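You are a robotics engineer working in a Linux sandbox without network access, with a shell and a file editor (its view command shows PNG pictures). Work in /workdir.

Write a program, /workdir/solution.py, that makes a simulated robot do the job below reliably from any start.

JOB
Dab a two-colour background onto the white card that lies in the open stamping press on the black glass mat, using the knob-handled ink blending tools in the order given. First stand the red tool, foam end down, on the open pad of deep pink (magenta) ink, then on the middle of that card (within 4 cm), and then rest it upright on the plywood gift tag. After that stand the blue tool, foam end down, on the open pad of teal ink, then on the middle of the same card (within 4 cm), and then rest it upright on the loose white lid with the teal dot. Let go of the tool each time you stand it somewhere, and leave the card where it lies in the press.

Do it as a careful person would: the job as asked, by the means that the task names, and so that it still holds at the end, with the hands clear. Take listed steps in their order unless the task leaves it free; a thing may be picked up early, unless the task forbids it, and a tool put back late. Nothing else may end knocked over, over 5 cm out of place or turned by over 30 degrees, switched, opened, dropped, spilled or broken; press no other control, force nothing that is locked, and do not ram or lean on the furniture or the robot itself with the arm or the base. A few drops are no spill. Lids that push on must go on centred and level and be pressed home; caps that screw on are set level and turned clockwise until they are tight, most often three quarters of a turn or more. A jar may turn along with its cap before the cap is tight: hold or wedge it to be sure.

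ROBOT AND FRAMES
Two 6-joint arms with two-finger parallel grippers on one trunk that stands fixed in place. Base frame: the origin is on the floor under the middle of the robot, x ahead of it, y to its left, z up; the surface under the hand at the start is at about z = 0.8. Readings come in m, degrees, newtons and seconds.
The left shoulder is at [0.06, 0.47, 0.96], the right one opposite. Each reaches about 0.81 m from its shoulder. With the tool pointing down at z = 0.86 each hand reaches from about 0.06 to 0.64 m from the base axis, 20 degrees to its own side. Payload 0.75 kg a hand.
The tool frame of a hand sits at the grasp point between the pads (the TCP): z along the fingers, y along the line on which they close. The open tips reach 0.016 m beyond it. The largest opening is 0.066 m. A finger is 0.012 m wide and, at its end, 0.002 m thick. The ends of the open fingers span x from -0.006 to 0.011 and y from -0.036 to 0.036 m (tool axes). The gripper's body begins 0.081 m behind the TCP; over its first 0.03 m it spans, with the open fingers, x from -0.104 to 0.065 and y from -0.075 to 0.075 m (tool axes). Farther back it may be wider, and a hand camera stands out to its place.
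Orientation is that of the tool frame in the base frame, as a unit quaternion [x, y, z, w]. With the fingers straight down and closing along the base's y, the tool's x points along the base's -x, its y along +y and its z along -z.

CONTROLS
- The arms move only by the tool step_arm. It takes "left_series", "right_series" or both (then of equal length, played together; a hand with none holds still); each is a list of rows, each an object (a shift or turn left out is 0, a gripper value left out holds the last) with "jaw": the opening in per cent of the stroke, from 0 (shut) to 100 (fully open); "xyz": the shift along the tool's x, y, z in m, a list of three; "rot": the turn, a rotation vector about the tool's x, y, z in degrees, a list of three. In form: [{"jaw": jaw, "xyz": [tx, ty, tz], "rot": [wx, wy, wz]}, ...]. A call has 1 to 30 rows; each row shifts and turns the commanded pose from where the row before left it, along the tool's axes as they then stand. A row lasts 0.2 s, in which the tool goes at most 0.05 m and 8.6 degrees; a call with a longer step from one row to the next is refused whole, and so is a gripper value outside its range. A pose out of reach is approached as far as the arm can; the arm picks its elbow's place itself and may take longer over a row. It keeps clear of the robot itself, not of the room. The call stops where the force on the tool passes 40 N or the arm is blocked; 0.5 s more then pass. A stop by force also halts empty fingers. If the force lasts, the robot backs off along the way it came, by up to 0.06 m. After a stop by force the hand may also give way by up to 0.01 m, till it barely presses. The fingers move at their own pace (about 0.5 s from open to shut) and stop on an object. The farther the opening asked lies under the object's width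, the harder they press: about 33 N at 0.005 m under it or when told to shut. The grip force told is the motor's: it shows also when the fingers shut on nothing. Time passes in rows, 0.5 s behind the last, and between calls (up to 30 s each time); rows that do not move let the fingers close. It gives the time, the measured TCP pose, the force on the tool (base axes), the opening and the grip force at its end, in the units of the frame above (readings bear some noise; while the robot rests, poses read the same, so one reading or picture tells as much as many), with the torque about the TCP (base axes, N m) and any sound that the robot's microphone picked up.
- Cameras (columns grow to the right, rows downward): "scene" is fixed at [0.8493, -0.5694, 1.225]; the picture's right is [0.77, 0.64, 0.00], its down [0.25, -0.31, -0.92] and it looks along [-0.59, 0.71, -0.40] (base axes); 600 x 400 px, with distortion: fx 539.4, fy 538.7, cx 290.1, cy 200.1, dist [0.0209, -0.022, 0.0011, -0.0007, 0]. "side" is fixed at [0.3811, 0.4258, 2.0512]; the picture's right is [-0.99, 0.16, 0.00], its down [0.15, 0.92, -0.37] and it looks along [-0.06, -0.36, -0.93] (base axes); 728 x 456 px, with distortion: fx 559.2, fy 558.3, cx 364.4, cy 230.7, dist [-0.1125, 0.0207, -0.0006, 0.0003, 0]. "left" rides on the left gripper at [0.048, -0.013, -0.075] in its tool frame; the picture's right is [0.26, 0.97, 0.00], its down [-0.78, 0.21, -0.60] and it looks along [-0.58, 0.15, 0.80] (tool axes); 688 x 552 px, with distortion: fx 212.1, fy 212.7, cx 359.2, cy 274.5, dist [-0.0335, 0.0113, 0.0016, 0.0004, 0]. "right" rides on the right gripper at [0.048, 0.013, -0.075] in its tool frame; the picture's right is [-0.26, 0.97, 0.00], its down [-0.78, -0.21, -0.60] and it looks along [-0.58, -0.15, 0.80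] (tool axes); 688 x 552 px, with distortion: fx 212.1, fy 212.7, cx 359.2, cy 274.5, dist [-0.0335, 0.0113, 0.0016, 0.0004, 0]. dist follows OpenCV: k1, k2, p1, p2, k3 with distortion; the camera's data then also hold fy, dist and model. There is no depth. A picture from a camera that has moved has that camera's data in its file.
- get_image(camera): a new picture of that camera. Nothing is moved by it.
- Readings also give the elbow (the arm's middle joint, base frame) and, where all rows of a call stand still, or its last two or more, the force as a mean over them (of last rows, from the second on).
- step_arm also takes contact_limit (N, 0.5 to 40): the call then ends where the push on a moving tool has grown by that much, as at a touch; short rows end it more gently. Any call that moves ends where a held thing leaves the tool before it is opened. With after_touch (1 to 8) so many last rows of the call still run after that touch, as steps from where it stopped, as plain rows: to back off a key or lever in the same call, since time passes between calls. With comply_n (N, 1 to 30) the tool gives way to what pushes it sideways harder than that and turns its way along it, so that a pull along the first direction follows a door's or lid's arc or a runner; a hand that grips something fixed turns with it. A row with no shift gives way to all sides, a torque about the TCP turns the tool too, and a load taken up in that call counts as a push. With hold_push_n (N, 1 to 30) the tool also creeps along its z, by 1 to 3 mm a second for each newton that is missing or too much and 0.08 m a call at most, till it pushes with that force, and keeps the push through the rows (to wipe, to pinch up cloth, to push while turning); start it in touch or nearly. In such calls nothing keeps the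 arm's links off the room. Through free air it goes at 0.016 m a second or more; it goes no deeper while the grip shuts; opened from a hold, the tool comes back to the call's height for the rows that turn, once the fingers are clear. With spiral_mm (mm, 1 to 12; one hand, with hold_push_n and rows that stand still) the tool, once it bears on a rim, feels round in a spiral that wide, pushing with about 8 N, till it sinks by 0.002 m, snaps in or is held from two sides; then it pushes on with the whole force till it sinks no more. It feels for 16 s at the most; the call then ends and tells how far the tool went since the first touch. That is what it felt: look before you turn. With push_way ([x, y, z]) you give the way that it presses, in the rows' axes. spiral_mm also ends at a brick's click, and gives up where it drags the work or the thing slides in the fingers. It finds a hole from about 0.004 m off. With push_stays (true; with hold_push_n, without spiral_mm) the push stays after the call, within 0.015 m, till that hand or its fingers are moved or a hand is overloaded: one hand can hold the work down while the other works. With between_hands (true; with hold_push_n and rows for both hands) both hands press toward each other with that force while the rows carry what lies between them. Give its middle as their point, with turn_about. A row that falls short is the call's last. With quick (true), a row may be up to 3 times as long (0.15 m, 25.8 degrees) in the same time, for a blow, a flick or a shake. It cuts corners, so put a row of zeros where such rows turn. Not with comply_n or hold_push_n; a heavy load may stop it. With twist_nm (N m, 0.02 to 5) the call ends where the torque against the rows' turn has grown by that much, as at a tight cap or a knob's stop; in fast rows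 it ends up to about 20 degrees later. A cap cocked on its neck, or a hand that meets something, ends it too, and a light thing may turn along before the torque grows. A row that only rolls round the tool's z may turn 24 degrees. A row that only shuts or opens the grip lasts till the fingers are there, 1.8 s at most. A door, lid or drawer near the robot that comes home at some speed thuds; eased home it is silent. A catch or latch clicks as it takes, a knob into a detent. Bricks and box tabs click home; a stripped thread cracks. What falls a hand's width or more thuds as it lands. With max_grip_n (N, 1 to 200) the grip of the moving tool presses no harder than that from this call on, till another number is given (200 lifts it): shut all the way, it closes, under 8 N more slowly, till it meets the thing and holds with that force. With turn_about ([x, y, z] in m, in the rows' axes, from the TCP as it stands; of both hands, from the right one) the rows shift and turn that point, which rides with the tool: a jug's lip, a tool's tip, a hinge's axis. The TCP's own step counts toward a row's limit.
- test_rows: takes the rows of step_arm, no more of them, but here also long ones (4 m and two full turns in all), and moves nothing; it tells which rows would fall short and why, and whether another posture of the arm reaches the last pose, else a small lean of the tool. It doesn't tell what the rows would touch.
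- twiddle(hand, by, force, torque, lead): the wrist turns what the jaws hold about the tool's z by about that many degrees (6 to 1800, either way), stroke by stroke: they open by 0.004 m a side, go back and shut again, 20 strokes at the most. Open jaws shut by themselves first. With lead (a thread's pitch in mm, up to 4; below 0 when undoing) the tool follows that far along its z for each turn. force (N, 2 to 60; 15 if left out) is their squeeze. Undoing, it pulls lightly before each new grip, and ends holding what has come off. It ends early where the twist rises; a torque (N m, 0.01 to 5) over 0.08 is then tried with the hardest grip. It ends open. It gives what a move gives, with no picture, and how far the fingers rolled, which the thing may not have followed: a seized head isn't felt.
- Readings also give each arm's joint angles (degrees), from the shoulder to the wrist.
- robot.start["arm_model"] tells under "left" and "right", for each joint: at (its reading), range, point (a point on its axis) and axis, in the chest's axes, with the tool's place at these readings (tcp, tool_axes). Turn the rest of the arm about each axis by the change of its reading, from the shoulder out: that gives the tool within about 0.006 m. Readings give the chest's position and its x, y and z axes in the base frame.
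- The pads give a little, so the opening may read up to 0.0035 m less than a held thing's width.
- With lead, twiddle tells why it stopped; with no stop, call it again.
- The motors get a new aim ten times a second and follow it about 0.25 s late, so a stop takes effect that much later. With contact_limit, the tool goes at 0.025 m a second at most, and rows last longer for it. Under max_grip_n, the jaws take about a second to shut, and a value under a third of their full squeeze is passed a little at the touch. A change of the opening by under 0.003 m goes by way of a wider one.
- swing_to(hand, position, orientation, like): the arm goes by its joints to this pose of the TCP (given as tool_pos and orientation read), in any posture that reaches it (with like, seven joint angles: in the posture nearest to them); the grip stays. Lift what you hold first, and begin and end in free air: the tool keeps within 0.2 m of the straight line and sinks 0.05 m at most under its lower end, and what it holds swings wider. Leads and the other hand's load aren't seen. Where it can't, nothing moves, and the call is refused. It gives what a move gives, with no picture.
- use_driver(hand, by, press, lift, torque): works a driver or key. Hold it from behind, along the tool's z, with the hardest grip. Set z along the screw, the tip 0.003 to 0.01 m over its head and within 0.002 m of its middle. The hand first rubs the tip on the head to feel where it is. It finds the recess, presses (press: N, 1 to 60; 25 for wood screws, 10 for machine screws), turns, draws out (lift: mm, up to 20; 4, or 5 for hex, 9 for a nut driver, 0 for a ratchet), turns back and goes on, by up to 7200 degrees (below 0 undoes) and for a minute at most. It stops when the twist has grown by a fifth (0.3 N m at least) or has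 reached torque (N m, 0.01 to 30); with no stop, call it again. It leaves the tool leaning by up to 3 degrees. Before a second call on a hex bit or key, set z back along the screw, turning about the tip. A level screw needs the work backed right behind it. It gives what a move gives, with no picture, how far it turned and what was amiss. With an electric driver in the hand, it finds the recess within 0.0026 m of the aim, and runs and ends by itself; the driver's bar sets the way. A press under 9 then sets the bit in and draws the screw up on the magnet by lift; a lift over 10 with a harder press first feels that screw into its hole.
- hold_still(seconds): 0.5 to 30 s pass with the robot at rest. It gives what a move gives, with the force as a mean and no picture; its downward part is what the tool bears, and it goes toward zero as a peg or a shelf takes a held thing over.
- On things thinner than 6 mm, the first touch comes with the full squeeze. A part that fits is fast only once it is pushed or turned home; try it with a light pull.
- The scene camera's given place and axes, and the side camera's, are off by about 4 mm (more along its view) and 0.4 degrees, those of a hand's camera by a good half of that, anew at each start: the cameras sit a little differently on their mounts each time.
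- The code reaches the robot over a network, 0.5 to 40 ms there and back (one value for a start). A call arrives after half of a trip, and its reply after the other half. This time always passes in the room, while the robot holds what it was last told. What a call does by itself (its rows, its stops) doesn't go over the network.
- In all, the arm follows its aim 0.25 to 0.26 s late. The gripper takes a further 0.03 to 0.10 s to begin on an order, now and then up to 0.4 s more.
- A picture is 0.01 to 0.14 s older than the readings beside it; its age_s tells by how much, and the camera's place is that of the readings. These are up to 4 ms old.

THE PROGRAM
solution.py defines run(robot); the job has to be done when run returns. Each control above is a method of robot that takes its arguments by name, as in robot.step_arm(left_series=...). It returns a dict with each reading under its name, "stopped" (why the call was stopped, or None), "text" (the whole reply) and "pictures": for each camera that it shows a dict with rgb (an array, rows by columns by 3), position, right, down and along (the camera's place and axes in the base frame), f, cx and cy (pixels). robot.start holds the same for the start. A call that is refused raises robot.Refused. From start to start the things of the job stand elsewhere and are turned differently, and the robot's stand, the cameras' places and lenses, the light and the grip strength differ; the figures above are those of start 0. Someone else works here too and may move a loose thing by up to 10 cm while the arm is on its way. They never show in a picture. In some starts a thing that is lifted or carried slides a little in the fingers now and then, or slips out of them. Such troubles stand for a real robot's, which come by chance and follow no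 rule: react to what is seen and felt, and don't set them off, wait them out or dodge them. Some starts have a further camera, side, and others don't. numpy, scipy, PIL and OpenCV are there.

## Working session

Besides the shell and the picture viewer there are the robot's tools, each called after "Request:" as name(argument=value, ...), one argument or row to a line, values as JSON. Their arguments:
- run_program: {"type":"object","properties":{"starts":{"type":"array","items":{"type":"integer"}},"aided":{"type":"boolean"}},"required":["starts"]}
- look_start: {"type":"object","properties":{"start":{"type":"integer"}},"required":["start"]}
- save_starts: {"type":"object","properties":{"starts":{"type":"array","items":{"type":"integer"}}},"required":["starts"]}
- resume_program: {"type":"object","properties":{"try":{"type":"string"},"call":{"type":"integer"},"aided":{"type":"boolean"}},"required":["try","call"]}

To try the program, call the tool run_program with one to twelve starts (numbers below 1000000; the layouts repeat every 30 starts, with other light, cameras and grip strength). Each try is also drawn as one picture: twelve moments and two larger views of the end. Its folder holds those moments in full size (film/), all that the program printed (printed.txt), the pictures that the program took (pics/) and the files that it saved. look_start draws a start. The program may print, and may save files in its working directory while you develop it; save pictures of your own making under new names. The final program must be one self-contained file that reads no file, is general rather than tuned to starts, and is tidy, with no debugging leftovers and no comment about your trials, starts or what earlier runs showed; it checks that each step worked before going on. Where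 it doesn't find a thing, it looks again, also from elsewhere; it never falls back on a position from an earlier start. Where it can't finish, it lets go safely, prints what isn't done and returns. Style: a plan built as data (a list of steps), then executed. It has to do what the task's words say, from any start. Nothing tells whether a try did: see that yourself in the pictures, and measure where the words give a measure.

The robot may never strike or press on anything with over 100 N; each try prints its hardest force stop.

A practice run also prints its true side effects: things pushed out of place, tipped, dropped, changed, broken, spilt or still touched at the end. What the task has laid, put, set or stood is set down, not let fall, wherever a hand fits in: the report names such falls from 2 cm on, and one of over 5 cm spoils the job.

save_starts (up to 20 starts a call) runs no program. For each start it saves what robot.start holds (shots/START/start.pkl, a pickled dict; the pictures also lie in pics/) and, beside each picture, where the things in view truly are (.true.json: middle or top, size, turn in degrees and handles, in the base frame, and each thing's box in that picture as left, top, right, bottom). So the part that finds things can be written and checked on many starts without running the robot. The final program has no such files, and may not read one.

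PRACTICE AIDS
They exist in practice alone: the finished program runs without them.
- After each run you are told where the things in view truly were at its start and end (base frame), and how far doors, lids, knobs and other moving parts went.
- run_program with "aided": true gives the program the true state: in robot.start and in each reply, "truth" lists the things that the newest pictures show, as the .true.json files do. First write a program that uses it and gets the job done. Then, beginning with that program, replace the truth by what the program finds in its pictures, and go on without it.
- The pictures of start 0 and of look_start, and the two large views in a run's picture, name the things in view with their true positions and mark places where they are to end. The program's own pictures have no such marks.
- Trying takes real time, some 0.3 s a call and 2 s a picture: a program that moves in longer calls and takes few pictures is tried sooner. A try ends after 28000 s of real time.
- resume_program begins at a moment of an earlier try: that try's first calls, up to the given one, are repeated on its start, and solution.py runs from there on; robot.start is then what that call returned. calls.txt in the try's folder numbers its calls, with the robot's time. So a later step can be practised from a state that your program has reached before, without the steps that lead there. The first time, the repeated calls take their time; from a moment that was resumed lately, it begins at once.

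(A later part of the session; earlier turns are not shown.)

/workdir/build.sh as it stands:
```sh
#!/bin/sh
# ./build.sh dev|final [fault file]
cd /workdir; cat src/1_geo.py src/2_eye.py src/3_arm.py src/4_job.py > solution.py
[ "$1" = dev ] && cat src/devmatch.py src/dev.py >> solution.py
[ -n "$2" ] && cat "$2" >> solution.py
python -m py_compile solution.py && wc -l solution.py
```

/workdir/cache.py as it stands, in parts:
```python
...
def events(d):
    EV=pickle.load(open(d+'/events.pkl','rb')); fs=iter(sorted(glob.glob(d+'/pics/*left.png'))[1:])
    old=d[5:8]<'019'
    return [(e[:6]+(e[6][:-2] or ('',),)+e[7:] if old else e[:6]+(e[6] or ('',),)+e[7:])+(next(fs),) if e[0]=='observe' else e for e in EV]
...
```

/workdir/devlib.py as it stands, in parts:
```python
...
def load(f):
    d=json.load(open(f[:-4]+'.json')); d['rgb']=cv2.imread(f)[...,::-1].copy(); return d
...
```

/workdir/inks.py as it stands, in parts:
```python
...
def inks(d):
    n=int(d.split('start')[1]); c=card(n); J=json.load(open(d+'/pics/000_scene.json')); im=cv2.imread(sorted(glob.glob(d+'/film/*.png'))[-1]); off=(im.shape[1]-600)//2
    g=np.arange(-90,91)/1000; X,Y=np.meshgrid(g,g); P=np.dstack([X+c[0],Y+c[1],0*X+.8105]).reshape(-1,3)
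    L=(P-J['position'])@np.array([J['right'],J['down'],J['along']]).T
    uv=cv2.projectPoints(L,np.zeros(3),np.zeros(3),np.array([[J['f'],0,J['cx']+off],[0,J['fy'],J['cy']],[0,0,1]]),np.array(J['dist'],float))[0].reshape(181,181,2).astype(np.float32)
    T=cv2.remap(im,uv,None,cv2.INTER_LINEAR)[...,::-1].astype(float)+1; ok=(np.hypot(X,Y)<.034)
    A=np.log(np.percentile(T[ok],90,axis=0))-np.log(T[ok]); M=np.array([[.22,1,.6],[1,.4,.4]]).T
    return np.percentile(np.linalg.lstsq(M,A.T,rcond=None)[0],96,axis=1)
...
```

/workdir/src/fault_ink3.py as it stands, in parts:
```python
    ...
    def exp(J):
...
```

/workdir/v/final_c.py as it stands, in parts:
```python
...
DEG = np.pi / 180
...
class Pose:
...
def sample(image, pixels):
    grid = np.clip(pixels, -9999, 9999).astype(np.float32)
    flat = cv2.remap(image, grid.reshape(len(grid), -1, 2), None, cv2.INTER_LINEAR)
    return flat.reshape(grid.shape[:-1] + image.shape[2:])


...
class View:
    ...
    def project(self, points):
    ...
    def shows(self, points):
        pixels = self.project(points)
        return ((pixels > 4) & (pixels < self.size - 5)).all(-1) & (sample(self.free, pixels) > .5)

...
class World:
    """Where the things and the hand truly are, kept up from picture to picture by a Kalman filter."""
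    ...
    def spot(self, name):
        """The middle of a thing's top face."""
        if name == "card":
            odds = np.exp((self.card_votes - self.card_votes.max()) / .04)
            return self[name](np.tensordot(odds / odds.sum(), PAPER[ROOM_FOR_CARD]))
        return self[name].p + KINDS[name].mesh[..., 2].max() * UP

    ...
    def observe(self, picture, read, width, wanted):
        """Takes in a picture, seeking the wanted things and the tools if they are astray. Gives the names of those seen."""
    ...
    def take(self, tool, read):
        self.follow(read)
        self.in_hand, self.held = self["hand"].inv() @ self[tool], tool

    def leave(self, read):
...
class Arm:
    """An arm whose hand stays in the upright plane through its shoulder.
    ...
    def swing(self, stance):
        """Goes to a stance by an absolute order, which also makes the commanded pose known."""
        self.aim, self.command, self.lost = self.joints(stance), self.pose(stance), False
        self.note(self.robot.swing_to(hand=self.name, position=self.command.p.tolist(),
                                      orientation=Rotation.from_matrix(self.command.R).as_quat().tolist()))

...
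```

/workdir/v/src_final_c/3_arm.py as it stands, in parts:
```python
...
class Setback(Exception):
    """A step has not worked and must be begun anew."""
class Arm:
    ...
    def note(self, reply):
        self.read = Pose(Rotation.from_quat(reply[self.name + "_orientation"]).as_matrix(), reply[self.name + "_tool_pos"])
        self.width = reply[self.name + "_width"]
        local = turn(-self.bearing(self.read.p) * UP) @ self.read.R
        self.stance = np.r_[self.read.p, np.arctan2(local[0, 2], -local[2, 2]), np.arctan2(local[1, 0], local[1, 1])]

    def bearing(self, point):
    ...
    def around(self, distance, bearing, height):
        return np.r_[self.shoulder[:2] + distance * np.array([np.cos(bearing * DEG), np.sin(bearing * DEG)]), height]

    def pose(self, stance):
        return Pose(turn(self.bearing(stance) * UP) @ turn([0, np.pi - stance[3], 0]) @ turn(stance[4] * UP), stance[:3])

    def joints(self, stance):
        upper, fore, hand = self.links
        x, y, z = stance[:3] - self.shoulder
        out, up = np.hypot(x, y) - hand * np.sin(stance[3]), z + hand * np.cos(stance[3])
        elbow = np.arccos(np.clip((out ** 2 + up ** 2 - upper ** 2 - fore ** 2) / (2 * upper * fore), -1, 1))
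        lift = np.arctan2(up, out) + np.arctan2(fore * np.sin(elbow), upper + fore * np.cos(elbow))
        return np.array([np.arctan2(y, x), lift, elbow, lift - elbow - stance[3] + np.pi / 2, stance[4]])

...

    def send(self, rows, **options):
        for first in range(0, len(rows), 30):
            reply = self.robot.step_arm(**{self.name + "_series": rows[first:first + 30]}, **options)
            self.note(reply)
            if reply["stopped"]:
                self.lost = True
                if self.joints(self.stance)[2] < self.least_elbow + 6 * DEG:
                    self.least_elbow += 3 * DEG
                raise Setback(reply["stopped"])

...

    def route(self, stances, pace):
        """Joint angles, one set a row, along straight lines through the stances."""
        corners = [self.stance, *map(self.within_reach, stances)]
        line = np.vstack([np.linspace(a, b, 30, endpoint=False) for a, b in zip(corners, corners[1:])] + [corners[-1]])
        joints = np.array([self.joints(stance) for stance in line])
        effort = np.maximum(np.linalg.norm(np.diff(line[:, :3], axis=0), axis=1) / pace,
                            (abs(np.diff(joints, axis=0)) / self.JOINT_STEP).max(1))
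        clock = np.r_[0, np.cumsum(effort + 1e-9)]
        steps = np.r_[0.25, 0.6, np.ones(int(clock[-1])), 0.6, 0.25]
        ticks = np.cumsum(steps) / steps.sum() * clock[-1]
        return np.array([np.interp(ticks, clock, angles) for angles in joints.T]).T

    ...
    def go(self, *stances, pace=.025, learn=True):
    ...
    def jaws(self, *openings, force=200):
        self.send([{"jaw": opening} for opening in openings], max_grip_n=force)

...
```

View /workdir/v/a.png

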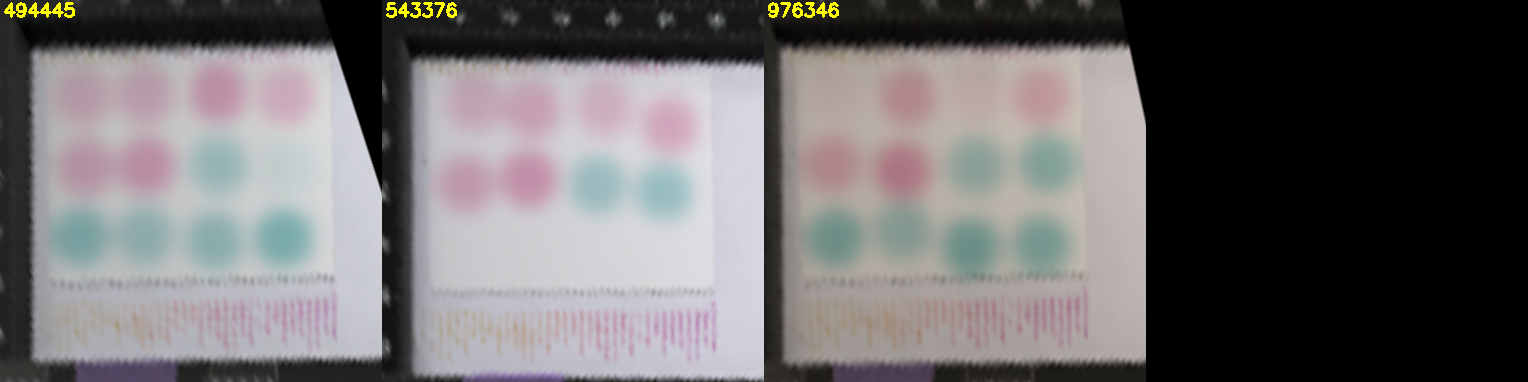

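```bash
cd /workdir
grep -l "out of reach, appr" runs/0[1-4]*/trace.txt; cat devlib.py replay.py | cut -c1-240; cat runs/042_start543376/pics/00[4-9]_left.json | head -c 1200
cat > solution.py <<'E'
import numpy as np
def run(robot):
    s=robot.start; print({k:v for k,v in s.items() if k.startswith('left') or k=='stopped'}); print(s['text'][:900]); print('arm_model' in s)
E
```

```text
runs/042_start543376/trace.txt
import json,glob,pickle,time,warnings
exec(open('/workdir/src/1_geo.py').read()+open('/workdir/src/2_eye.py').read()+open('/workdir/src/3_arm.py').read()+open('/workdir/src/devmatch.py').read())
from sheet import sheet
np.set_printoptions(suppress=True,linewidth=220,precision=1)
def load(f):
    d=json.load(open(f[:-4]+'.json')); d['rgb']=cv2.imread(f)[...,::-1].copy(); return d
def truth(n):
    T={}
    for f in glob.glob(f'/workdir/shots/{n if n<40 else n%30}/pics/*.true.json'):
        for t in json.load(open(f))['things']: T[(t['name'],tuple(t['centre']))]=t
    T=list(T.values()); N={'pink ink pad':'pink pad','teal ink pad':'teal pad','teal ink pad lid':'lid','plywood gift tag':'tag','scrap paper sheet':'card'}
    out={N[t['name']]:np.array(t['centre']) for t in T if t['name'] in N}
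    if 'card' not in out and 'card panel' in [t['name'] for t in T]: out['card']=np.array([t for t in T if t['name']=='card panel'][0]['centre'])+[.031,-.022,0]
    b,r=sorted([np.array(t['centre']) for t in T if 'blending' in t['name']],key=lambda p:p[0]); out['blue tool'],out['red tool']=b,r
    return out
def start(n): return pickle.load(open(f'/workdir/shots/{n}/start.pkl','rb'))
def read_of(st,h='left'): return Pose(Rotation.from_quat(st[h+'_orientation']).as_matrix(),st[h+'_tool_pos'])
def cam_of(p): return Pose(Rotation.from_matrix(np.array([p['right'],p['down'],p['along']]).T).as_matrix(),p['position'])
def draw(W,pic,seen,label=''):
    v=W.view; im=np.array(pic['rgb']).copy(); v.pose=W['hand']@W.mount
    im[(v.free>0)&(cv2.erode(v.free,np.ones((3,3)))==0)]=(255,255,0)
    for n in KINDS:
        if n in W:
            P=W['hand']@W.in_hand if n==W.held else W[n]
            for a in v.project(v.outline(P(KINDS[n].mesh))[0]).round().astype(int):
                if (a>=0).all() and (a<v.size-1).all(): im[a[1]:a[1]+2,a[0]:a[0]+2]=(0,255,0) if n in seen else (255,0,0)
    cv2.putText(im,label,(5,330),0,.6,(255,255,255),2)
    return im[:340]
def brief(W,seen): return ' '.join(f"{n[:4]}{'*' if n in seen else ':'}{m.fits:.2f}/{m.shown:.1f}" for n,m in W.matches.items() if m.shown>0)
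from devlib import *
import sys
def replay(d,show=None,quiet=False,stop=999):
    EV=pickle.load(open(d+'/events.pkl','rb')); fs=iter(sorted(glob.glob(d+'/pics/*left.png'))[1:]); W=None; ims=[]; rec=[]
    for e in EV:
        if e[0]=='take': W.take(e[1],Pose(e[2],e[3])); continue
        if e[0]=='leave': W.leave(Pose(e[1],e[2]),*e[3:]); continue
        if e[0]!='observe': getattr(W,e[0])(*e[1:]); continue
        _,n,pic,R,p,width,wanted,tr=e; pic=dict(pic,rgb=cv2.imread(next(fs))[...,::-1].copy()); W=W or World(Pose(R,p))
        if n>stop: break
        seen=W.observe(pic,Pose(R,p),width,wanted); er=W.error; x=''; r=dict(n=n,seen=seen,m=dict(W.matches))
        if W.held:
            T=W['hand']@W.in_hand; tilt=np.degrees(np.arccos(T.R[2,2])); x=f"HELD {W.grip_match:.2f} knob {W.in_hand(.059*UP)*1000} tilt {tilt:.1f} z {T.p[2]:.4f}"; r['grip']=W.grip_match
            tt=sorted([t for t in tr or [] if 'blending' in t['name']],key=lambda t:np.linalg.norm(t['centre']-T.p))
            if tt: x+=f" | dz {(T(.0355*UP)[2]-tt[0]['centre'][2])*1000:.1f} truetilt {tt[0].get('tilt')}"; r.update(dz=(T(.0355*UP)[2]-tt[0]['centre'][2])*1000,dt=tilt-tt[0].get('tilt',0))
        rec.append(r)
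        if not quiet: print(n,er[:3]/DEG,er[3:]*1000,brief(W,seen),x)
        if show and n in show: ims.append(draw(W,pic,seen,str(n)))
    if ims: sheet(ims,'v/a.png',min(3,len(ims)),1 if len(ims)<3 else .8)
    return rec,W
if __name__=='__main__': replay(sys.argv[1],[int(a) for a in sys.argv[2:]])
{"position": [0.3106, 0.202, 1.1079], "right": [0.5029, 0.8642, -0.0189], "down": [0.656, -0.3674, 0.6593], "along": [0.5628, -0.3439, -0.7516], "f": 212.1, "cx": 359.2, "cy": 274.5, "fy": 212.7, "dist": [-0.0335, 0.0113, 0.0016, 0.0004, 0], "model": "radial", "age_s": 0.036}{"position": [0.348, 0.1633, 1.0798], "right": [0.5276, 0.8406, -0.1227], "down": [0.4111, -0.1261, 0.9029], "along": [0.7434, -0.5268, -0.4121], "f": 212.1, "cx": 359.2, "cy": 274.5, "fy": 212.7, "dist": [-0.0335, 0.0113, 0.0016, 0.0004, 0], "model": "radial", "age_s": 0.05}{"position": [0.2268, 0.0654, 1.0818], "right": [0.7802, 0.6236, -0.0491], "down": [0.4459, -0.4996, 0.7427], "along": [0.4386, -0.6013, -0.6679], "f": 212.1, "cx": 359.2, "cy": 274.5, "fy": 212.7, "dist": [-0.0335, 0.0113, 0.0016, 0.0004, 0], "model": "radial", "age_s": 0.027}
```

Request:
resume_program(
  try="042_start543376",
  call=248,
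  aided=true,
)

```text
start 543376: the program ran to its end; ended at 344 s after 0 calls; force stops 0; side effects: dauber is still touched; picture: runs/043_start543376/film.png
truly, at the start (base frame, m): ink blending tool middle [0.471, 0.173, 0.835], turned -86.0 degrees; pink ink pad middle [0.412, 0.051, 0.809], turned -2.0 degrees; card panel middle [0.667, 0.184, 0.81], its own corners [[0.596, 0.237, 0.81], [0.598, 0.128, 0.81], [0.739, 0.131, 0.81], [0.737, 0.24, 0.81]], 100% lying open; plywood gift tag middle [0.427, -0.121, 0.801], turned 30.0 degrees; ink blending tool middle [0.307, 0.25, 0.835], turned 99.0 degrees; teal ink pad middle [0.308, 0.098, 0.809], turned 174.0 degrees; teal ink pad lid middle [0.3, -0.08, 0.806], turned -90.0 degrees; grey ink pad lid middle [0.529, -0.072, 0.82], turned 2.0 degrees; grey ink pad middle [0.529, -0.072, 0.814], turned 2.0 degrees; lilac ink pad middle [0.659, 0.346, 0.814], turned -105.0 degrees; masking tape strip middle [0.642, 0.076, 0.813], turned -90.0 degrees; stamping press middle [0.698, 0.16, 0.812], turned -90.0 degrees; scrap paper sheet middle [0.698, 0.162, 0.809], its own corners [[0.589, 0.244, 0.809], [0.59, 0.079, 0.809], [0.807, 0.08, 0.809], [0.806, 0.246, 0.809]], 100% lying open; glass craft mat middle [0.708, 0.106, 0.802], turned -90.0 degrees
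truly, at the end (base frame, m): ink blending tool middle [0.426, -0.122, 0.838], turned -105.0 degrees; pink ink pad middle [0.413, 0.05, 0.809], turned -2.0 degrees; card panel middle [0.668, 0.184, 0.81], its own corners [[0.596, 0.237, 0.81], [0.599, 0.128, 0.81], [0.74, 0.131, 0.81], [0.737, 0.24, 0.81]], 100% lying open; plywood gift tag middle [0.427, -0.121, 0.801], turned 30.0 degrees; ink blending tool middle [0.348, 0.113, 0.883], turned 91.0 degrees; teal ink pad middle [0.308, 0.098, 0.809], turned 174.0 degrees; teal ink pad lid middle [0.3, -0.08, 0.806], turned -90.0 degrees; grey ink pad lid middle [0.529, -0.072, 0.82], turned 2.0 degrees; grey ink pad middle [0.529, -0.072, 0.814], turned 2.0 degrees; masking tape strip middle [0.642, 0.076, 0.813], turned -90.0 degrees; stamping press middle [0.698, 0.16, 0.812], turned -90.0 degrees; scrap paper sheet middle [0.699, 0.163, 0.809], its own corners [[0.59, 0.245, 0.809], [0.59, 0.079, 0.809], [0.808, 0.081, 0.809], [0.807, 0.246, 0.809]], 100% lying open; cleaning cloth middle [0.405, -0.674, 0.803], its own corners [[0.296, -0.577, 0.803], [0.305, -0.772, 0.803], [0.502, -0.764, 0.806], [0.493, -0.57, 0.803]], 100% lying open; glass craft mat middle [0.708, 0.107, 0.802], turned -90.0 degrees; background stamp middle [0.67, -0.063, 0.817], turned -89.0 degrees; stamping press lid middle [0.699, -0.046, 0.812], turned to 181.0 degrees (shut 0.0, open 181.0)
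truly, parts that move: stamping press lid turns from 0 (shut) to 181 (open) degrees: 181 at the start, 181 to 181 on the way, 181 at the end
{'stopped': None, 'left_tool_pos': [0.3518, 0.1097, 0.9063], 'left_orientation': [0.4, 0.826, -0.169, 0.359], 'left_contact_force': [-7.6, 11.2, 0.2], 'left_ft_torque': [-0.29, -0.21, -0.06], 'left_width': 0.0197, 'left_grasp_force': 32.5, 'left_joint angles': [51.0, 7.9, 0.0, 125.5, -9.4, 0.0, 8.7], 'left_elbow': [0.1228, 0.392, 1.249], 'left hand out of reach, approached as far as the arm can': "row 4 (row 4: the arm can't take that pose from this posture; short by 0.01 m and 1.0 degrees)", "left joints allow a turn about the tool's z of": [350.0, -180.0]}
t: 343.7
left_tool_pos: [0.3518, 0.1097, 0.9063]
left_orientation: [0.4, 0.826, -0.169, 0.359]
left_contact_force: [-7.6, 11.2, 0.2]
left_ft_torque: [-0.29, -0.21, -0.06]
left_width: 0.0197
left_grasp_force: 32.5
left_joint angles: [51.0, 7.9, 0.0, 125.5, -9.4, 0.0, 8.7]
left_elbow: [0.1228, 0.392, 1.249]
left hand out of reach, approached as far as the arm can: row 4 (row 4: the arm can't take that pose from this posture; short by 0.01 m and 1.0 degrees)
right_tool_pos: [0.2601, -0.5002, 1.0972]
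right_orientation: [0.075, 0.997, 0.002, -0.005]
right_contact_force: [-0.3, -0.1, 0.2]
right_ft_torque: [-0.02, 0.05, 0.0]
right_width: 0.066
right_grasp_force: 0.0
right_joint angles: [-8.7, -28.8, 0.0, 110.1, 0.2, 99.3, -0.1]
right_elbow: [-0.0308, -0.4559, 1.2519]
left joints allow a turn about the tool's z of: [350.0, -180.0]
chest position: [0.0001, 0.0, 0.9599]
chest axes: [[1.0, 0.0, 0.0
True
```

```bash
cd /workdir; python3 - <<'E'
p='src/3_arm.py'; s=open(p).read()
old=s[s.index("    def send(self, rows, **options):"):s.index("    def route(self, stances, pace):")]
new='''    def order(self, control, **arguments):
        """Gives the robot an order. One that is refused or cut short leaves the commanded pose unknown."""
        was_lost, self.lost = self.lost, True
        reply = control(**arguments)
        self.note(reply)
        if reply["stopped"]:
            if self.joints(self.stance)[2] < self.least_elbow + 6 * DEG:
                self.least_elbow += 3 * DEG
            raise Setback(reply["stopped"])
        if "out of reach" in reply["text"]:
            raise Setback("the arm has fallen short on its way")
        self.lost = was_lost

    def send(self, rows, **options):
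        for first in range(0, len(rows), 30):
            self.order(self.robot.step_arm, **{self.name + "_series": rows[first:first + 30]}, **options)

    def swing(self, stance):
        """Goes to a stance by an absolute order, which also makes the commanded pose known and unrolls the forearm."""
        self.aim, self.command, self.lost = self.joints(stance), self.pose(stance), True
        self.order(self.robot.swing_to, hand=self.name, position=self.command.p.tolist(),
                   orientation=Rotation.from_matrix(self.command.R).as_quat().tolist(), like=self.unrolled)
        self.lost = False

'''
s=s.replace(old,new)
s=s.replace('''        self.width = reply[self.name + "_width"]
''','''        self.width = reply[self.name + "_width"]
        *upper, roll, wrist, spin = reply[self.name + "_joint angles"]
        self.unrolled = [*upper, 0, wrist, spin + roll]
''')
open(p,'w').write(s)
E
cat > src/fault_sing.py <<'E'


def run(robot):
    np.set_printoptions(suppress=True,precision=3)
    A=Arm(robot,'left'); n=Arm.note
    def note(s,r): n(s,r); s.r=r
    Arm.note=note
    def say(t): print(t,A.stance[:3],A.stance[3:]/DEG,A.r['left_joint angles'],A.lost)
    A.jaws(0); say('jaws')
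    A.go(A.stance+[0,0,.01,0,0],pace=.012); say('rise')
    A.go(np.r_[.629,.212,.93,46.5*DEG,0]); say('card')
    rng=np.random.default_rng(1); short=0
    for k in range(25):
        try:
            base=np.r_[A.around(rng.uniform(.44,.47),rng.uniform(-65,-45),.95),rng.uniform(30,60)*DEG,rng.uniform(-.05,.05)]
            for _ in range(5): base[3]+=.6*(A.joints(base)[3]-rng.uniform(-1,1)*DEG)
            A.go(base); A.go(base-[0,0,.01,0,0],pace=.004); a=A.r['left_joint angles'][4:]; A.go(base+[0,0,.01,0,0],pace=.012); b=A.r['left_joint angles'][4:]
            A.go(np.r_[.55,.2,.95,base[3:]]); print(k,a,b,A.r['left_joint angles'][4:],np.round((A.stance[:3]-[.55,.2,.95])*1000))
        except (Setback,robot.Refused) as e: say('SETBACK '+str(e)); A.go(A.stance+[0,0,.005,0,0]); say('  recovered')
E
./build.sh final src/fault_sing.py
```

```text
1030 solution.py
```

Request:
resume_program(
  try="042_start543376",
  call=248,
  aided=true,
)

```text
start 543376: the program ran to its end; ended at 595 s after 104 calls; force stops 0; side effects: dauber is still touched; picture: runs/044_start543376/film.png
truly, at the start (base frame, m): ink blending tool middle [0.471, 0.173, 0.835], turned -86.0 degrees; pink ink pad middle [0.412, 0.051, 0.809], turned -2.0 degrees; card panel middle [0.667, 0.184, 0.81], its own corners [[0.596, 0.237, 0.81], [0.598, 0.128, 0.81], [0.739, 0.131, 0.81], [0.737, 0.24, 0.81]], 100% lying open; plywood gift tag middle [0.427, -0.121, 0.801], turned 30.0 degrees; ink blending tool middle [0.307, 0.25, 0.835], turned 99.0 degrees; teal ink pad middle [0.308, 0.098, 0.809], turned 174.0 degrees; teal ink pad lid middle [0.3, -0.08, 0.806], turned -90.0 degrees; grey ink pad lid middle [0.529, -0.072, 0.82], turned 2.0 degrees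; grey ink pad middle [0.529, -0.072, 0.814], turned 2.0 degrees; lilac ink pad middle [0.659, 0.346, 0.814], turned -105.0 degrees; masking tape strip middle [0.642, 0.076, 0.813], turned -90.0 degrees; stamping press middle [0.698, 0.16, 0.812], turned -90.0 degrees; scrap paper sheet middle [0.698, 0.162, 0.809], its own corners [[0.589, 0.244, 0.809], [0.59, 0.079, 0.809], [0.807, 0.08, 0.809], [0.806, 0.246, 0.809]], 100% lying open; glass craft mat middle [0.708, 0.106, 0.802], turned -90.0 degrees
truly, at the end (base frame, m): ink blending tool middle [0.426, -0.122, 0.838], turned -105.0 degrees; pink ink pad middle [0.413, 0.05, 0.809], turned -2.0 degrees; card panel middle [0.668, 0.184, 0.81], its own corners [[0.596, 0.237, 0.81], [0.599, 0.128, 0.81], [0.74, 0.131, 0.81], [0.737, 0.24, 0.81]], 100% lying open; plywood gift tag middle [0.427, -0.121, 0.801], turned 30.0 degrees; ink blending tool middle [0.546, 0.202, 0.925], turned 113.0 degrees; teal ink pad middle [0.308, 0.098, 0.809], turned 174.0 degrees; teal ink pad lid middle [0.3, -0.08, 0.806], turned -90.0 degrees; masking tape strip middle [0.642, 0.076, 0.813], turned -90.0 degrees; stamping press middle [0.698, 0.16, 0.812], turned -90.0 degrees; scrap paper sheet middle [0.699, 0.163, 0.809], its own corners [[0.59, 0.245, 0.809], [0.59, 0.079, 0.809], [0.808, 0.081, 0.809], [0.807, 0.246, 0.809]], 100% lying open; lilac ink pad middle [0.659, 0.346, 0.814], turned -105.0 degrees; glass craft mat middle [0.708, 0.107, 0.802], turned -90.0 degrees; grey ink pad lid middle [0.529, -0.072, 0.82], turned 2.0 degrees; grey ink pad middle [0.529, -0.072, 0.814], turned 2.0 degrees; lilac ink pad lid middle [0.778, 0.355, 0.811], turned -91.0 degrees; background stamp middle [0.67, -0.063, 0.817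], turned -89.0 degrees
truly, parts that move: stamping press lid turns from 0 (shut) to 181 (open) degrees: 181 at the start, 181 to 181 on the way, 181 at the end
jaws [0.352 0.11  0.906] [46.698  0.796] [51.0, 7.9, 0.0, 125.5, -9.5, 0.0, 8.7] True
rise [0.353 0.109 0.918] [47.069  0.89 ] [51.0, 6.3, 0.0, 124.7, -3.0, 2.1, 2.0] False
card [0.628 0.212 0.928] [46.159 -0.067] [24.4, 30.9, 0.0, 82.8, 0.2, 20.3, -0.1] False
0 [-0.7, -1.6, -1.9] [3.1, 2.5, -5.8] [0.8, 7.3, -3.2] [-0.  1. -0.]
1 [-3.0, -2.5, 3.6] [-4.0, 1.9, 5.2] [-0.4, 7.4, 1.3] [-0. -1.  2.]
2 [5.5, -1.9, -4.2] [5.1, 2.0, -3.9] [0.1, 7.9, 1.0] [ 0. -1.  2.]
3 [4.1, -1.1, -4.2] [-1.5, 3.2, 1.3] [-2.2, 8.2, 1.9] [0. 0. 1.]
4 [4.3, -1.5, -1.7] [3.2, 3.1, -1.0] [0.5, 8.4, 1.8] [ 0. -0.  1.]
5 [3.2, -1.0, -0.9] [1.4, 2.9, 0.4] [2.4, 7.3, -0.6] [0. 1. 2.]
6 [-3.8, -1.7, 1.4] [-1.8, 2.1, -0.2] [3.1, 7.8, -5.4] [ 0. -1.  3.]
7 [2.9, -1.8, -1.4] [-1.1, 2.6, 2.8] [0.7, 6.7, 0.5] [-1.  0. -1.]
8 [7.6, -1.7, -4.5] [3.0, 2.1, -0.5] [2.1, 6.9, 0.4] [ 0.  0. -1.]
9 [-4.8, -2.3, 2.5] [-5.7, 1.8, 3.8] [0.7, 7.1, -2.7] [-1. -1.  0.]
10 [-1.3, -1.9, 3.9] [0.8, 2.2, 1.8] [1.9, 6.4, 0.8] [-1. -1. -2.]
11 [-6.3, -2.9, 4.1] [-6.8, 1.1, 4.8] [1.1, 6.4, -3.3] [0. 0. 1.]
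12 [2.6, -1.9, -0.1] [1.4, 1.9, 1.0] [0.4, 6.3, 1.9] [-0. -2.  2.]
13 [1.5, -2.5, -2.0] [-2.6, 2.0, 1.9] [2.3, 7.1, -2.7] [1. 2. 1.]
14 [6.5, -1.3, -5.5] [-0.8, 2.8, 1.8] [0.0, 8.3, 0.8] [-0. -2.  0.]
15 [3.1, -2.7, -4.2] [-0.3, 1.4, -0.6] [1.7, 6.0, -3.0] [-0.  0. -0.]
16 [-1.7, -2.9, -0.3] [-2.0, 2.2, -0.1] [-1.5, 6.7, 0.1] [-0.  0.  0.]
17 [2.1, -1.0, -0.1] [5.1, 3.5, -3.4] [1.7, 7.6, 0.0] [-0. -0. -1.]
18 [2.9, -1.7, -1.8] [-0.6, 2.3, 1.8] [0.5, 7.2, 0.3] [-0.  0.  0.]
19 [3.8, -2.1, -2.8] [-1.3, 2.4, 2.1] [-2.9, 7.0, 3.5] [-1. -1.  0.]
20 [3.6, -1.1, -5.8] [0.6, 2.6, -2.9] [0.9, 7.6, -3.5] [-1. -1. -0.]
21 [-1.4, -2.3, 2.2] [-1.2, 2.4, 2.1] [-1.6, 6.9, 2.0] [-1. -1. -0.]
22 [3.9, -2.1, -3.1] [5.7, 2.2, -5.2] [1.2, 7.7, -0.5] [-0.  0.  0.]
23 [2.0, -2.1, 0.4] [1.2, 2.9, 1.3] [-0.9, 7.2, 3.4] [-1.  0. -1.]
24 [1.1, -2.7, -1.2] [-0.6, 1.7, 0.3] [0.5, 6.6, -1.3] [-1. -0. -1.]
```

```bash
cd /workdir
cat > t30.py <<'E'
# collect rectified patches round the foot spot in the first look after lifting the tool off the card
from devlib import *
import sys
from multiprocessing import Pool
g=np.arange(-45,46)/1000; X,Y=np.meshgrid(g,g); G=np.dstack([X,Y,0*X])
def one(d):
    EV=pickle.load(open(d+'/events.pkl','rb')); fs=iter(sorted(glob.glob(d+'/pics/*left.png'))[1:]); W=None; out=[]; foot=None
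    for e in EV:
        if e[0]=='take':
            W.take(e[1],Pose(e[2],e[3])); p=W[e[1]].p
            foot=p.copy() if 'card' in W and np.linalg.norm((p-W.spot('card'))[:2])<.08 else None; continue
        if e[0]=='leave': W.leave(Pose(e[1],e[2]),*e[3:]); foot=None; continue
        if e[0]!='observe': getattr(W,e[0])(*e[1:]); continue
        _,n,pic,R,p,width,wanted,tr=e; pic=dict(pic,rgb=cv2.imread(next(fs))[...,::-1].copy()); W=W or World(Pose(R,p))
        W.observe(pic,Pose(R,p),width,wanted)
        if W.held and 'card' in W:
            p=W[W.held].p; s=W.spot('card'); over=np.linalg.norm((p-s)[:2])<.08
            if over and p[2]-s[2]<.003: foot=p.copy()
            elif foot is not None:
                if over:
                    P=G+[*foot[:2],s[2]]; v=W.view
                    out.append(dict(d=d,n=n,tool=W.held,rgb=sample(v.rgb,v.project(P))*np.exp(v.wood[2]),shown=v.shows(P),h=p[2]-s[2],axis=np.degrees(np.arccos(-W.in_hand.R[2,2]))))
                foot=None
    return out
if __name__=='__main__':
    ds=[d for a in sys.argv[1:] for d in sorted(glob.glob(f'runs/{a}*')) if glob.glob(d+'/events.pkl')]
    with Pool(4) as p: R=sum(p.map(one,ds,1),[])
    pickle.dump(R,open('v/ink.pkl','wb')); print(len(R))
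E
nproc; time OMP_NUM_THREADS=1 python3 t30.py 018 020 030 033 035 037 038 041 042
```

```text
2
122
real	7m43.842s
user	14m51.845s
sys	0m5.425s
```

```bash
cd /workdir; cat > t31.py <<'E'
import pickle,numpy as np,cv2
from inks import inks
R=pickle.load(open('v/ink.pkl','rb')); g=np.arange(-45,46); X,Y=np.meshgrid(g,g); r=np.hypot(X,Y); tiles=[]; cache={}
M=np.array([[.22,1,.6],[1,.4,.4],[1,1,1]]).T
for k,a in enumerate(R):
    L=np.log(a['rgb']+1e-3); s=a['shown']; core=s&(r<9); ring=s&(r>26)&(r<40)
    d=a['d']; t=cache.setdefault(d,None) if d in cache else cache.setdefault(d,inks(d) if d[5:8]<'041' else None)
    if core.sum()>5 and ring.sum()>20:
        A=np.median(L[ring],0)-np.median(L[core],0); u=np.linalg.solve(M,A)
    else: A=u=np.full(3,np.nan)
    print(k,d[5:8],d[14:].ljust(7),a['tool'][:3],'ax%3.0f h%3.0f core%.1f ring%.1f'%(a['axis'],a['h']*1000,core.sum()/(r<9).sum(),ring.sum()/((r>26)&(r<40)).sum()),'A',np.round(A,2),'u',np.round(u,2),'true',None if t is None else np.round(t,2))
    T=np.clip(a['rgb']-6,0,255).astype(np.uint8)[...,::-1].copy(); T[~s]//=3; cv2.putText(T,str(k),(2,11),0,.4,(0,255,255),1); tiles.append(T)
tiles+=[tiles[0]*0]*(-len(tiles)%15)
cv2.imwrite('v/a.png',np.vstack([np.hstack(tiles[i:i+15]) for i in range(0,len(tiles),15)]))
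E
python3 t31.py | cut -c1-125
```

```text
0 018 1187    red ax 33 h 21 core0.3 ring0.7 A [0.03 0.13 0.09] u [ 0.11 -0.03  0.04] true [0.16 0.25]
1 018 1187    blu ax 32 h 29 core0.8 ring0.8 A [0.25 0.21 0.16] u [0.11 0.21 0.01] true [0.16 0.25]
2 018 136     red ax 40 h 25 core0.6 ring0.7 A [-0.01  0.06  0.03] u [ 0.07 -0.03 -0.  ] true [0.13 0.22]
3 018 136     blu ax 35 h 22 core0.4 ring0.8 A [0.19 0.15 0.13] u [0.07 0.16 0.02] true [0.13 0.22]
4 018 259     red ax 36 h 24 core0.4 ring0.7 A [-0.02  0.01 -0.  ] u [ 0.02 -0.01 -0.01] true [0.17 0.14]
5 018 259     blu ax 40 h 23 core0.5 ring0.7 A [0.14 0.15 0.11] u [0.09 0.11 0.02] true [0.17 0.14]
6 018 345678  red ax 65 h 26 core0.6 ring0.3 A [0.02 0.13 0.08] u [ 0.12 -0.04  0.03] true [0.18 0.19]
7 018 345678  blu ax 50 h 21 core0.8 ring0.5 A [0.19 0.21 0.16] u [0.13 0.13 0.02] true [0.18 0.19]
8 018 41      red ax 29 h 23 core0.4 ring0.7 A [-0.01  0.09  0.05] u [ 0.1  -0.03 -0.  ] true [0.16 0.24]
9 018 41      blu ax 32 h 22 core0.4 ring0.8 A [0.27 0.21 0.17] u [0.11 0.23 0.02] true [0.16 0.24]
10 018 4444    red ax 35 h 22 core0.2 ring0.7 A [0.02 0.14 0.09] u [ 0.13 -0.03  0.02] true [0.2  0.17]
11 018 4444    blu ax 37 h 24 core0.6 ring0.8 A [0.15 0.16 0.11] u [0.11 0.12 0.  ] true [0.2  0.17]
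12 018 512     red ax 70 h 27 core0.2 ring0.4 A [0.01 0.04 0.03] u [ 0.03 -0.02  0.02] true [0.18 0.08]
13 018 512     blu ax 37 h 25 core0.6 ring0.7 A [0.06 0.14 0.09] u [ 0.13  0.04 -0.01] true [0.18 0.08]
14 018 73      red ax 30 h 21 core0.1 ring0.7 A [0.05 0.12 0.09] u [ 0.09 -0.01  0.04] true [0.14 0.47]
15 018 73      blu ax 32 h 18 core0.1 ring0.7 A [0.64 0.47 0.43] u [0.09 0.41 0.22] true [0.14 0.47]
16 018 777001  red ax 39 h 22 core0.5 ring0.7 A [0.03 0.18 0.11] u [ 0.16 -0.03  0.03] true [0.21 0.06]
17 018 777001  blu ax 39 h 22 core0.6 ring0.7 A [0.07 0.19 0.13] u [ 0.16 -0.    0.03] true [0.21 0.06]
18 018 90210   red ax 58 h 22 core0.9 ring0.4 A [0.03 0.27 0.16] u [ 0.26 -0.05  0.03] true [0.33 0.36]
19 018 90210   blu ax 45 h 21 core0.5 ring0.7 A [0.4  0.35 0.27] u [0.2  0.33 0.02] true [0.33 0.36]
20 020 128     red ax 45 h 22 core0.6 ring0.6 A [0.03 0.26 0.16] u [ 0.26 -0.05  0.03] true [0.3  0.26]
21 020 128     blu ax 34 h 24 core0.4 ring0.7 A [0.31 0.43 0.3 ] u [0.32 0.22 0.01] true [0.3  0.26]
22 020 161     red ax 30 h 24 core0.5 ring0.8 A [0.03 0.23 0.14] u [ 0.22 -0.05  0.03] true [0.31 0.2 ]
23 020 161     blu ax 28 h 21 core0.2 ring0.7 A [0.27 0.42 0.3 ] u [0.3  0.15 0.06] true [0.31 0.2 ]
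24 020 194     red ax 40 h 23 core0.5 ring0.7 A [0.05 0.37 0.22] u [ 0.38 -0.05  0.02] true [0.5  0.32]
25 020 194     blu ax 42 h 22 core0.5 ring0.7 A [0.36 0.57 0.39] u [0.46 0.25 0.01] true [0.5  0.32]
26 020 227     red ax 34 h 22 core0.4 ring0.7 A [-0.01  0.09  0.05] u [ 0.11 -0.02 -0.01] true [0.13 0.37]
27 020 227     blu ax 34 h 22 core0.4 ring0.7 A [0.39 0.26 0.22] u [0.1  0.35 0.02] true [0.13 0.37]
28 020 2600    red ax 58 h 22 core0.9 ring0.4 A [0.05 0.25 0.16] u [ 0.21 -0.06  0.06] true [0.33 0.68]
29 020 2600    blu ax 55 h 26 core1.0 ring0.4 A [0.72 0.55 0.43] u [ 0.31  0.69 -0.03] true [0.33 0.68]
30 020 2933    red ax 70 h 24 core0.8 ring0.4 A [0.05 0.29 0.18] u [ 0.27 -0.04  0.03] true [0.35 0.19]
31 020 2933    blu ax 45 h 22 core0.7 ring0.6 A [0.25 0.38 0.26] u [0.3  0.16 0.01] true [0.35 0.19]
32 020 47599   red ax 38 h 25 core0.6 ring0.7 A [0.04 0.38 0.22] u [ 0.4  -0.05  0.01] true [0.5  0.25]
33 020 47599   blu ax 37 h 25 core0.6 ring0.7 A [0.19 0.33 0.22] u [ 0.28  0.14 -0.01] true [0.5  0.25]
34 020 583932  red ax 69 h 27 core0.1 ring0.3 A [0.06 0.33 0.21] u [ 0.29 -0.06  0.05] true [0.38 0.28]
35 020 583932  blu ax 37 h 26 core0.7 ring0.7 A [0.37 0.47 0.33] u [0.35 0.28 0.01] true [0.38 0.28]
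36 020 62      red ax 70 h 24 core0.7 ring0.4 A [0.02 0.14 0.09] u [ 0.13 -0.03  0.02] true [0.25 0.19]
37 020 62      blu ax 36 h 23 core0.6 ring0.7 A [0.22 0.31 0.21] u [0.24 0.16 0.01] true [0.25 0.19]
38 020 920265  red ax 53 h 24 core1.0 ring0.5 A [0.03 0.16 0.11] u [ 0.15 -0.03  0.03] true [0.18 0.17]
39 020 920265  blu ax 30 h 27 core0.3 ring0.7 A [0.17 0.22 0.16] u [0.15 0.12 0.02] true [0.18 0.17]
40 020 95      red ax 55 h 22 core1.0 ring0.4 A [0.05 0.17 0.12] u [ 0.12 -0.04  0.06] true [0.18 0.13]
41 020 95      blu ax 30 h 24 core0.4 ring0.7 A [0.15 0.2  0.14] u [0.14 0.1  0.02] true [0.18 0.13]
42 030 239840  red ax 55 h 25 core1.0 ring0.4 A [0.05 0.29 0.18] u [ 0.26 -0.06  0.05] true [0.34 1.27]
43 030 239840  blu ax 52 h 23 core0.9 ring0.5 A [1.26 0.82 0.64] u [ 0.44  1.31 -0.15] true [0.34 1.27]
44 030 26418   red ax 65 h 24 core0.9 ring0.3 A [0.08 0.48 0.29] u [ 0.47 -0.05  0.02] true [0.62 0.43]
45 030 26418   blu ax 53 h 21 core0.8 ring0.5 A [0.56 0.78 0.53] u [ 0.63  0.45 -0.03] true [0.62 0.43]
46 033 10      red ax 30 h 19 core0.6 ring0.8 A [0.18 0.73 0.45] u [ 0.69 -0.02  0.04] true [0.96 1.33]
47 033 10      blu ax 33 h 22 core0.5 ring0.8 A [1.44 1.45 1.02] u [ 1.06  1.37 -0.16] true [0.96 1.33]
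48 033 12      red ax 70 h 25 core0.1 ring0.4 A [0.05 0.29 0.19] u [ 0.26 -0.07  0.06] true [0.39 0.57]
49 033 12      blu ax 37 h 25 core0.8 ring0.7 A [0.62 0.54 0.4 ] u [ 0.35  0.58 -0.04] true [0.39 0.57]
50 033 18      red ax 68 h 23 core0.4 ring0.3 A [0.13 0.88 0.49] u [ 0.99  0.03 -0.12] true [1.12 1.33]
51 033 18      blu ax 53 h 29 core1.0 ring0.4 A [1.45 1.42 1.02] u [ 1.01  1.36 -0.13] true [1.12 1.33]
52 033 20      red ax 57 h 23 core1.0 ring0.4 A [0.13 0.77 0.45] u [ 0.82 -0.01 -0.04] true [1.11 1.38]
53 033 20      blu ax 54 h 23 core1.0 ring0.4 A [1.45 1.33 0.92] u [ 1.04  1.55 -0.33] true [1.11 1.38]
54 035 10      red ax 30 h 20 core0.2 ring0.7 A [0.22 1.13 0.63] u [ 1.23  0.09 -0.14] true [1.2  1.03]
55 035 10      blu ax 30 h 20 core0.1 ring0.7 A [1.35 1.58 1.42] u [0.4  0.14 1.12] true [1.2  1.03]
56 035 12      red ax 70 h 29 core0.0 ring0.3 A [nan nan nan] u [nan nan nan] true [0.55 0.57]
57 035 12      blu ax 34 h 20 core0.5 ring0.8 A [0.74 0.85 0.61] u [0.59 0.6  0.01] true [0.55 0.57]
58 035 18      red ax 67 h 24 core0.7 ring0.4 A [0.12 0.79 0.44] u [ 0.85  0.01 -0.07] true [1.06 1.3 ]
59 035 18      blu ax 52 h 23 core0.9 ring0.5 A [1.44 1.44 1.08] u [0.9  1.17 0.07] true [1.06 1.3 ]
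60 035 20      red ax 56 h 21 core0.9 ring0.4 A [0.14 1.04 0.56] u [ 1.21  0.07 -0.19] true [1.27 0.91]
61 035 20      blu ax 52 h 25 core1.0 ring0.5 A [1.14 1.48 1.08] u [0.99 0.73 0.19] true [1.27 0.91]
62 037 10      red ax 30 h 21 core0.2 ring0.7 A [0.1  0.64 0.37] u [ 0.67 -0.03 -0.02] true [0.91 1.15]
63 037 10      blu ax 33 h 22 core0.3 ring0.7 A [1.31 1.12 0.78] u [ 0.85  1.42 -0.3 ] true [0.91 1.15]
64 037 18      red ax 65 h 25 core0.9 ring0.4 A [0.16 1.13 0.6 ] u [ 1.32  0.11 -0.24] true [1.21 1.35]
65 037 18      blu ax 50 h 24 core1.0 ring0.5 A [1.45 1.45 1.45] u [-0.   -0.    1.45] true [1.21 1.35]
66 037 20      red ax 60 h 22 core1.0 ring0.4 A [0.17 1.22 0.64] u [ 1.46  0.13 -0.29] true [1.26 1.4 ]
67 037 20      blu ax 53 h 22 core0.7 ring0.5 A [1.49 1.48 1.47] u [0.01 0.05 1.44] true [1.26 1.4 ]
68 037 5       red ax 53 h 24 core0.9 ring0.5 A [0.13 0.7  0.41] u [ 0.72 -0.01 -0.02] true [1.02 1.03]
69 037 5       blu ax 30 h 17 core0.0 ring0.7 A [nan nan nan] u [nan nan nan] true [1.02 1.03]
70 038 20      red ax 78 h 25 core0.0 ring0.4 A [nan nan nan] u [nan nan nan] true [0.82 0.07]
71 041 543376  red ax 35 h 23 core0.4 ring0.7 A [-0.75 -0.2  -0.46] u [ 0.66 -0.06 -0.83] true None
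72 041 543376  red ax 35 h 26 core0.5 ring0.7 A [-0.16  0.31  0.05] u [ 0.65  0.07 -0.37] true None
73 041 543376  red ax 36 h 23 core0.3 ring0.7 A [-0.07  0.8   0.33] u [ 1.18  0.09 -0.42] true None
74 041 543376  red ax 35 h 25 core0.1 ring0.7 A [-0.19  0.4   0.07] u [ 0.82  0.09 -0.46] true None
75 041 543376  red ax 37 h 23 core0.6 ring0.7 A [0.05 0.76 0.34] u [ 1.05  0.18 -0.36] true None
76 041 543376  red ax 37 h 23 core0.5 ring0.7 A [0.01 0.34 0.16] u [ 0.44  0.04 -0.12] true None
77 041 543376  blu ax 35 h 22 core0.5 ring0.7 A [1.01 0.   0.11] u [-0.27  1.33 -0.26] true None
78 041 543376  blu ax 35 h 16 core0.0 ring0.7 A [nan nan nan] u [nan nan nan] true None
79 041 543376  blu ax 51 h 23 core0.9 ring0.5 A [1.49 0.46 0.47] u [-0.04  1.68 -0.18] true None
80 041 543376  blu ax 55 h 28 core1.0 ring0.4 A [-0.01 -0.08 -0.07] u [-0.04  0.08 -0.08] true None
81 041 543376  blu ax 58 h 24 core1.0 ring0.4 A [1.54 0.36 0.4 ] u [-0.1   1.84 -0.28] true None
82 041 543376  blu ax 61 h 20 core1.0 ring0.4 A [1.56 0.45 0.48] u [-0.07  1.75 -0.17] true None
83 041 976346  red ax 38 h 26 core0.7 ring0.7 A [-0.89 -0.11 -0.52] u [ 1.02  0.03 -1.14] true None
84 041 976346  red ax 39 h 25 core0.7 ring0.7 A [-0.17  0.3   0.04] u [ 0.66  0.07 -0.39] true None
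85 041 976346  red ax 40 h 25 core0.8 ring0.7 A [-0.03  0.79  0.35] u [ 1.1   0.05 -0.33] true None
86 041 976346  red ax 37 h 24 core0.4 ring0.7 A [-0.26 -0.3  -0.28] u [-0.04  0.01 -0.26] true None
87 041 976346  red ax 34 h 25 core0.5 ring0.7 A [-0.01  0.34  0.15] u [ 0.47  0.03 -0.14] true None
88 041 976346  red ax 30 h 24 core0.5 ring0.7 A [0.03 0.71 0.32] u [ 0.98  0.14 -0.33] true None
89 042 494445  red ax 46 h 24 core0.8 ring0.6 A [-0.44 -0.29 -0.37] u [ 0.2   0.02 -0.49] true None
90 042 494445  red ax 46 h 24 core0.7 ring0.6 A [-0.19 -0.05 -0.12] u [ 0.18 -0.   -0.22] true None
91 042 494445  red ax 47 h 23 core0.6 ring0.6 A [-0.17  0.05 -0.03] u [ 0.21 -0.09 -0.13] true None
92 042 494445  red ax 50 h 22 core0.7 ring0.5 A [-0.12  0.05 -0.01] u [ 0.15 -0.09 -0.07] true None
93 042 494445  red ax 47 h 25 core0.9 ring0.5 A [0.02 0.15 0.08] u [ 0.16  0.   -0.02] true None
94 042 494445  red ax 47 h 22 core0.7 ring0.5 A [0.05 0.24 0.14] u [ 0.24 -0.   -0.  ] true None
95 042 494445  blu ax 50 h 21 core0.7 ring0.5 A [0.26 0.02 0.05] u [-0.07  0.31 -0.03] true None
96 042 494445  blu ax 50 h 20 core0.6 ring0.5 A [ 0.08 -0.01  0.01] u [-0.05  0.08  0.01] true None
97 042 494445  blu ax 49 h 22 core0.8 ring0.5 A [0.36 0.03 0.06] u [-0.06  0.47 -0.1 ] true None
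98 042 494445  blu ax 49 h 22 core0.8 ring0.5 A [0.24 0.   0.03] u [-0.06  0.31 -0.07] true None
99 042 494445  blu ax 49 h 22 core0.8 ring0.5 A [0.26 0.04 0.06] u [-0.05  0.3  -0.03] true None
100 042 494445  blu ax 50 h 20 core0.6 ring0.5 A [0.44 0.14 0.16] u [-0.05  0.42  0.02] true None
101 042 543376  red ax 43 h 25 core0.8 ring0.7 A [-0.66 -0.52 -0.56] u [ 0.11 -0.1  -0.59] true None
102 042 543376  red ax 44 h 23 core0.6 ring0.7 A [-0.19 -0.02 -0.09] u [ 0.19 -0.04 -0.19] true None
103 042 543376  red ax 44 h 22 core0.5 ring0.7 A [-0.22 -0.13 -0.16] u [ 0.09 -0.04 -0.2 ] true None
104 042 543376  red ax 42 h 20 core0.5 ring0.7 A [-0.02  0.17  0.09] u [ 0.2  -0.05 -0.01] true None
105 042 543376  red ax 42 h 21 core0.5 ring0.7 A [0.02 0.12 0.07] u [ 0.12 -0.02  0.01] true None
106 042 543376  red ax 44 h 25 core0.7 ring0.7 A [0.01 0.2  0.1 ] u [ 0.26  0.03 -0.07] true None
107 042 543376  blu ax 45 h 19 core0.4 ring0.6 A [0.3  0.03 0.06] u [-0.08  0.34 -0.03] true None
108 042 543376  blu ax 45 h 21 core0.6 ring0.6 A [0.34 0.08 0.1 ] u [-0.05  0.37 -0.02] true None
109 042 976346  red ax 60 h 26 core1.0 ring0.4 A [-0.04  0.01 -0.  ] u [ 0.04 -0.03 -0.02] true None
110 042 976346  red ax 62 h 24 core1.0 ring0.4 A [0.01 0.21 0.12] u [ 0.21 -0.05  0.02] true None
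111 042 976346  red ax 62 h 25 core0.9 ring0.3 A [-0.01  0.06  0.03] u [ 0.07 -0.02 -0.  ] true None
112 042 976346  red ax 62 h 25 core1.0 ring0.4 A [-0.02  0.16  0.12] u [ 0.11 -0.15  0.11] true None
113 042 976346  red ax 64 h 27 core0.8 ring0.4 A [0.01 0.21 0.12] u [ 0.21 -0.05  0.01] true None
114 042 976346  red ax 65 h 24 core1.0 ring0.4 A [0.05 0.34 0.2 ] u [ 0.34 -0.04  0.02] true None
115 042 976346  blu ax 60 h 20 core1.0 ring0.4 A [0.11 0.07 0.09] u [-0.03  0.01  0.1 ] true None
116 042 976346  blu ax 60 h 27 core0.8 ring0.3 A [0.25 0.06 0.07] u [-0.02  0.29 -0.04] true None
117 042 976346  blu ax 61 h 24 core0.9 ring0.4 A [0.34 0.09 0.13] u [-0.09  0.3   0.06] true None
118 042 976346  blu ax 64 h 25 core0.7 ring0.3 A [0.4  0.08 0.08] u [-0.02  0.52 -0.11] true None
119 042 976346  blu ax 61 h 30 core0.8 ring0.3 A [0.22 0.03 0.03] u [-0.01  0.3  -0.08] true None
120 042 976346  blu ax 62 h 31 core0.5 ring0.3 A [0.42 0.13 0.14] u [-0.03  0.45 -0.02] true None
121 042 976346  blu ax 63 h 32 core0.3 ring0.3 A [0.33 0.08 0.11] u [-0.09  0.3   0.05] true None
```

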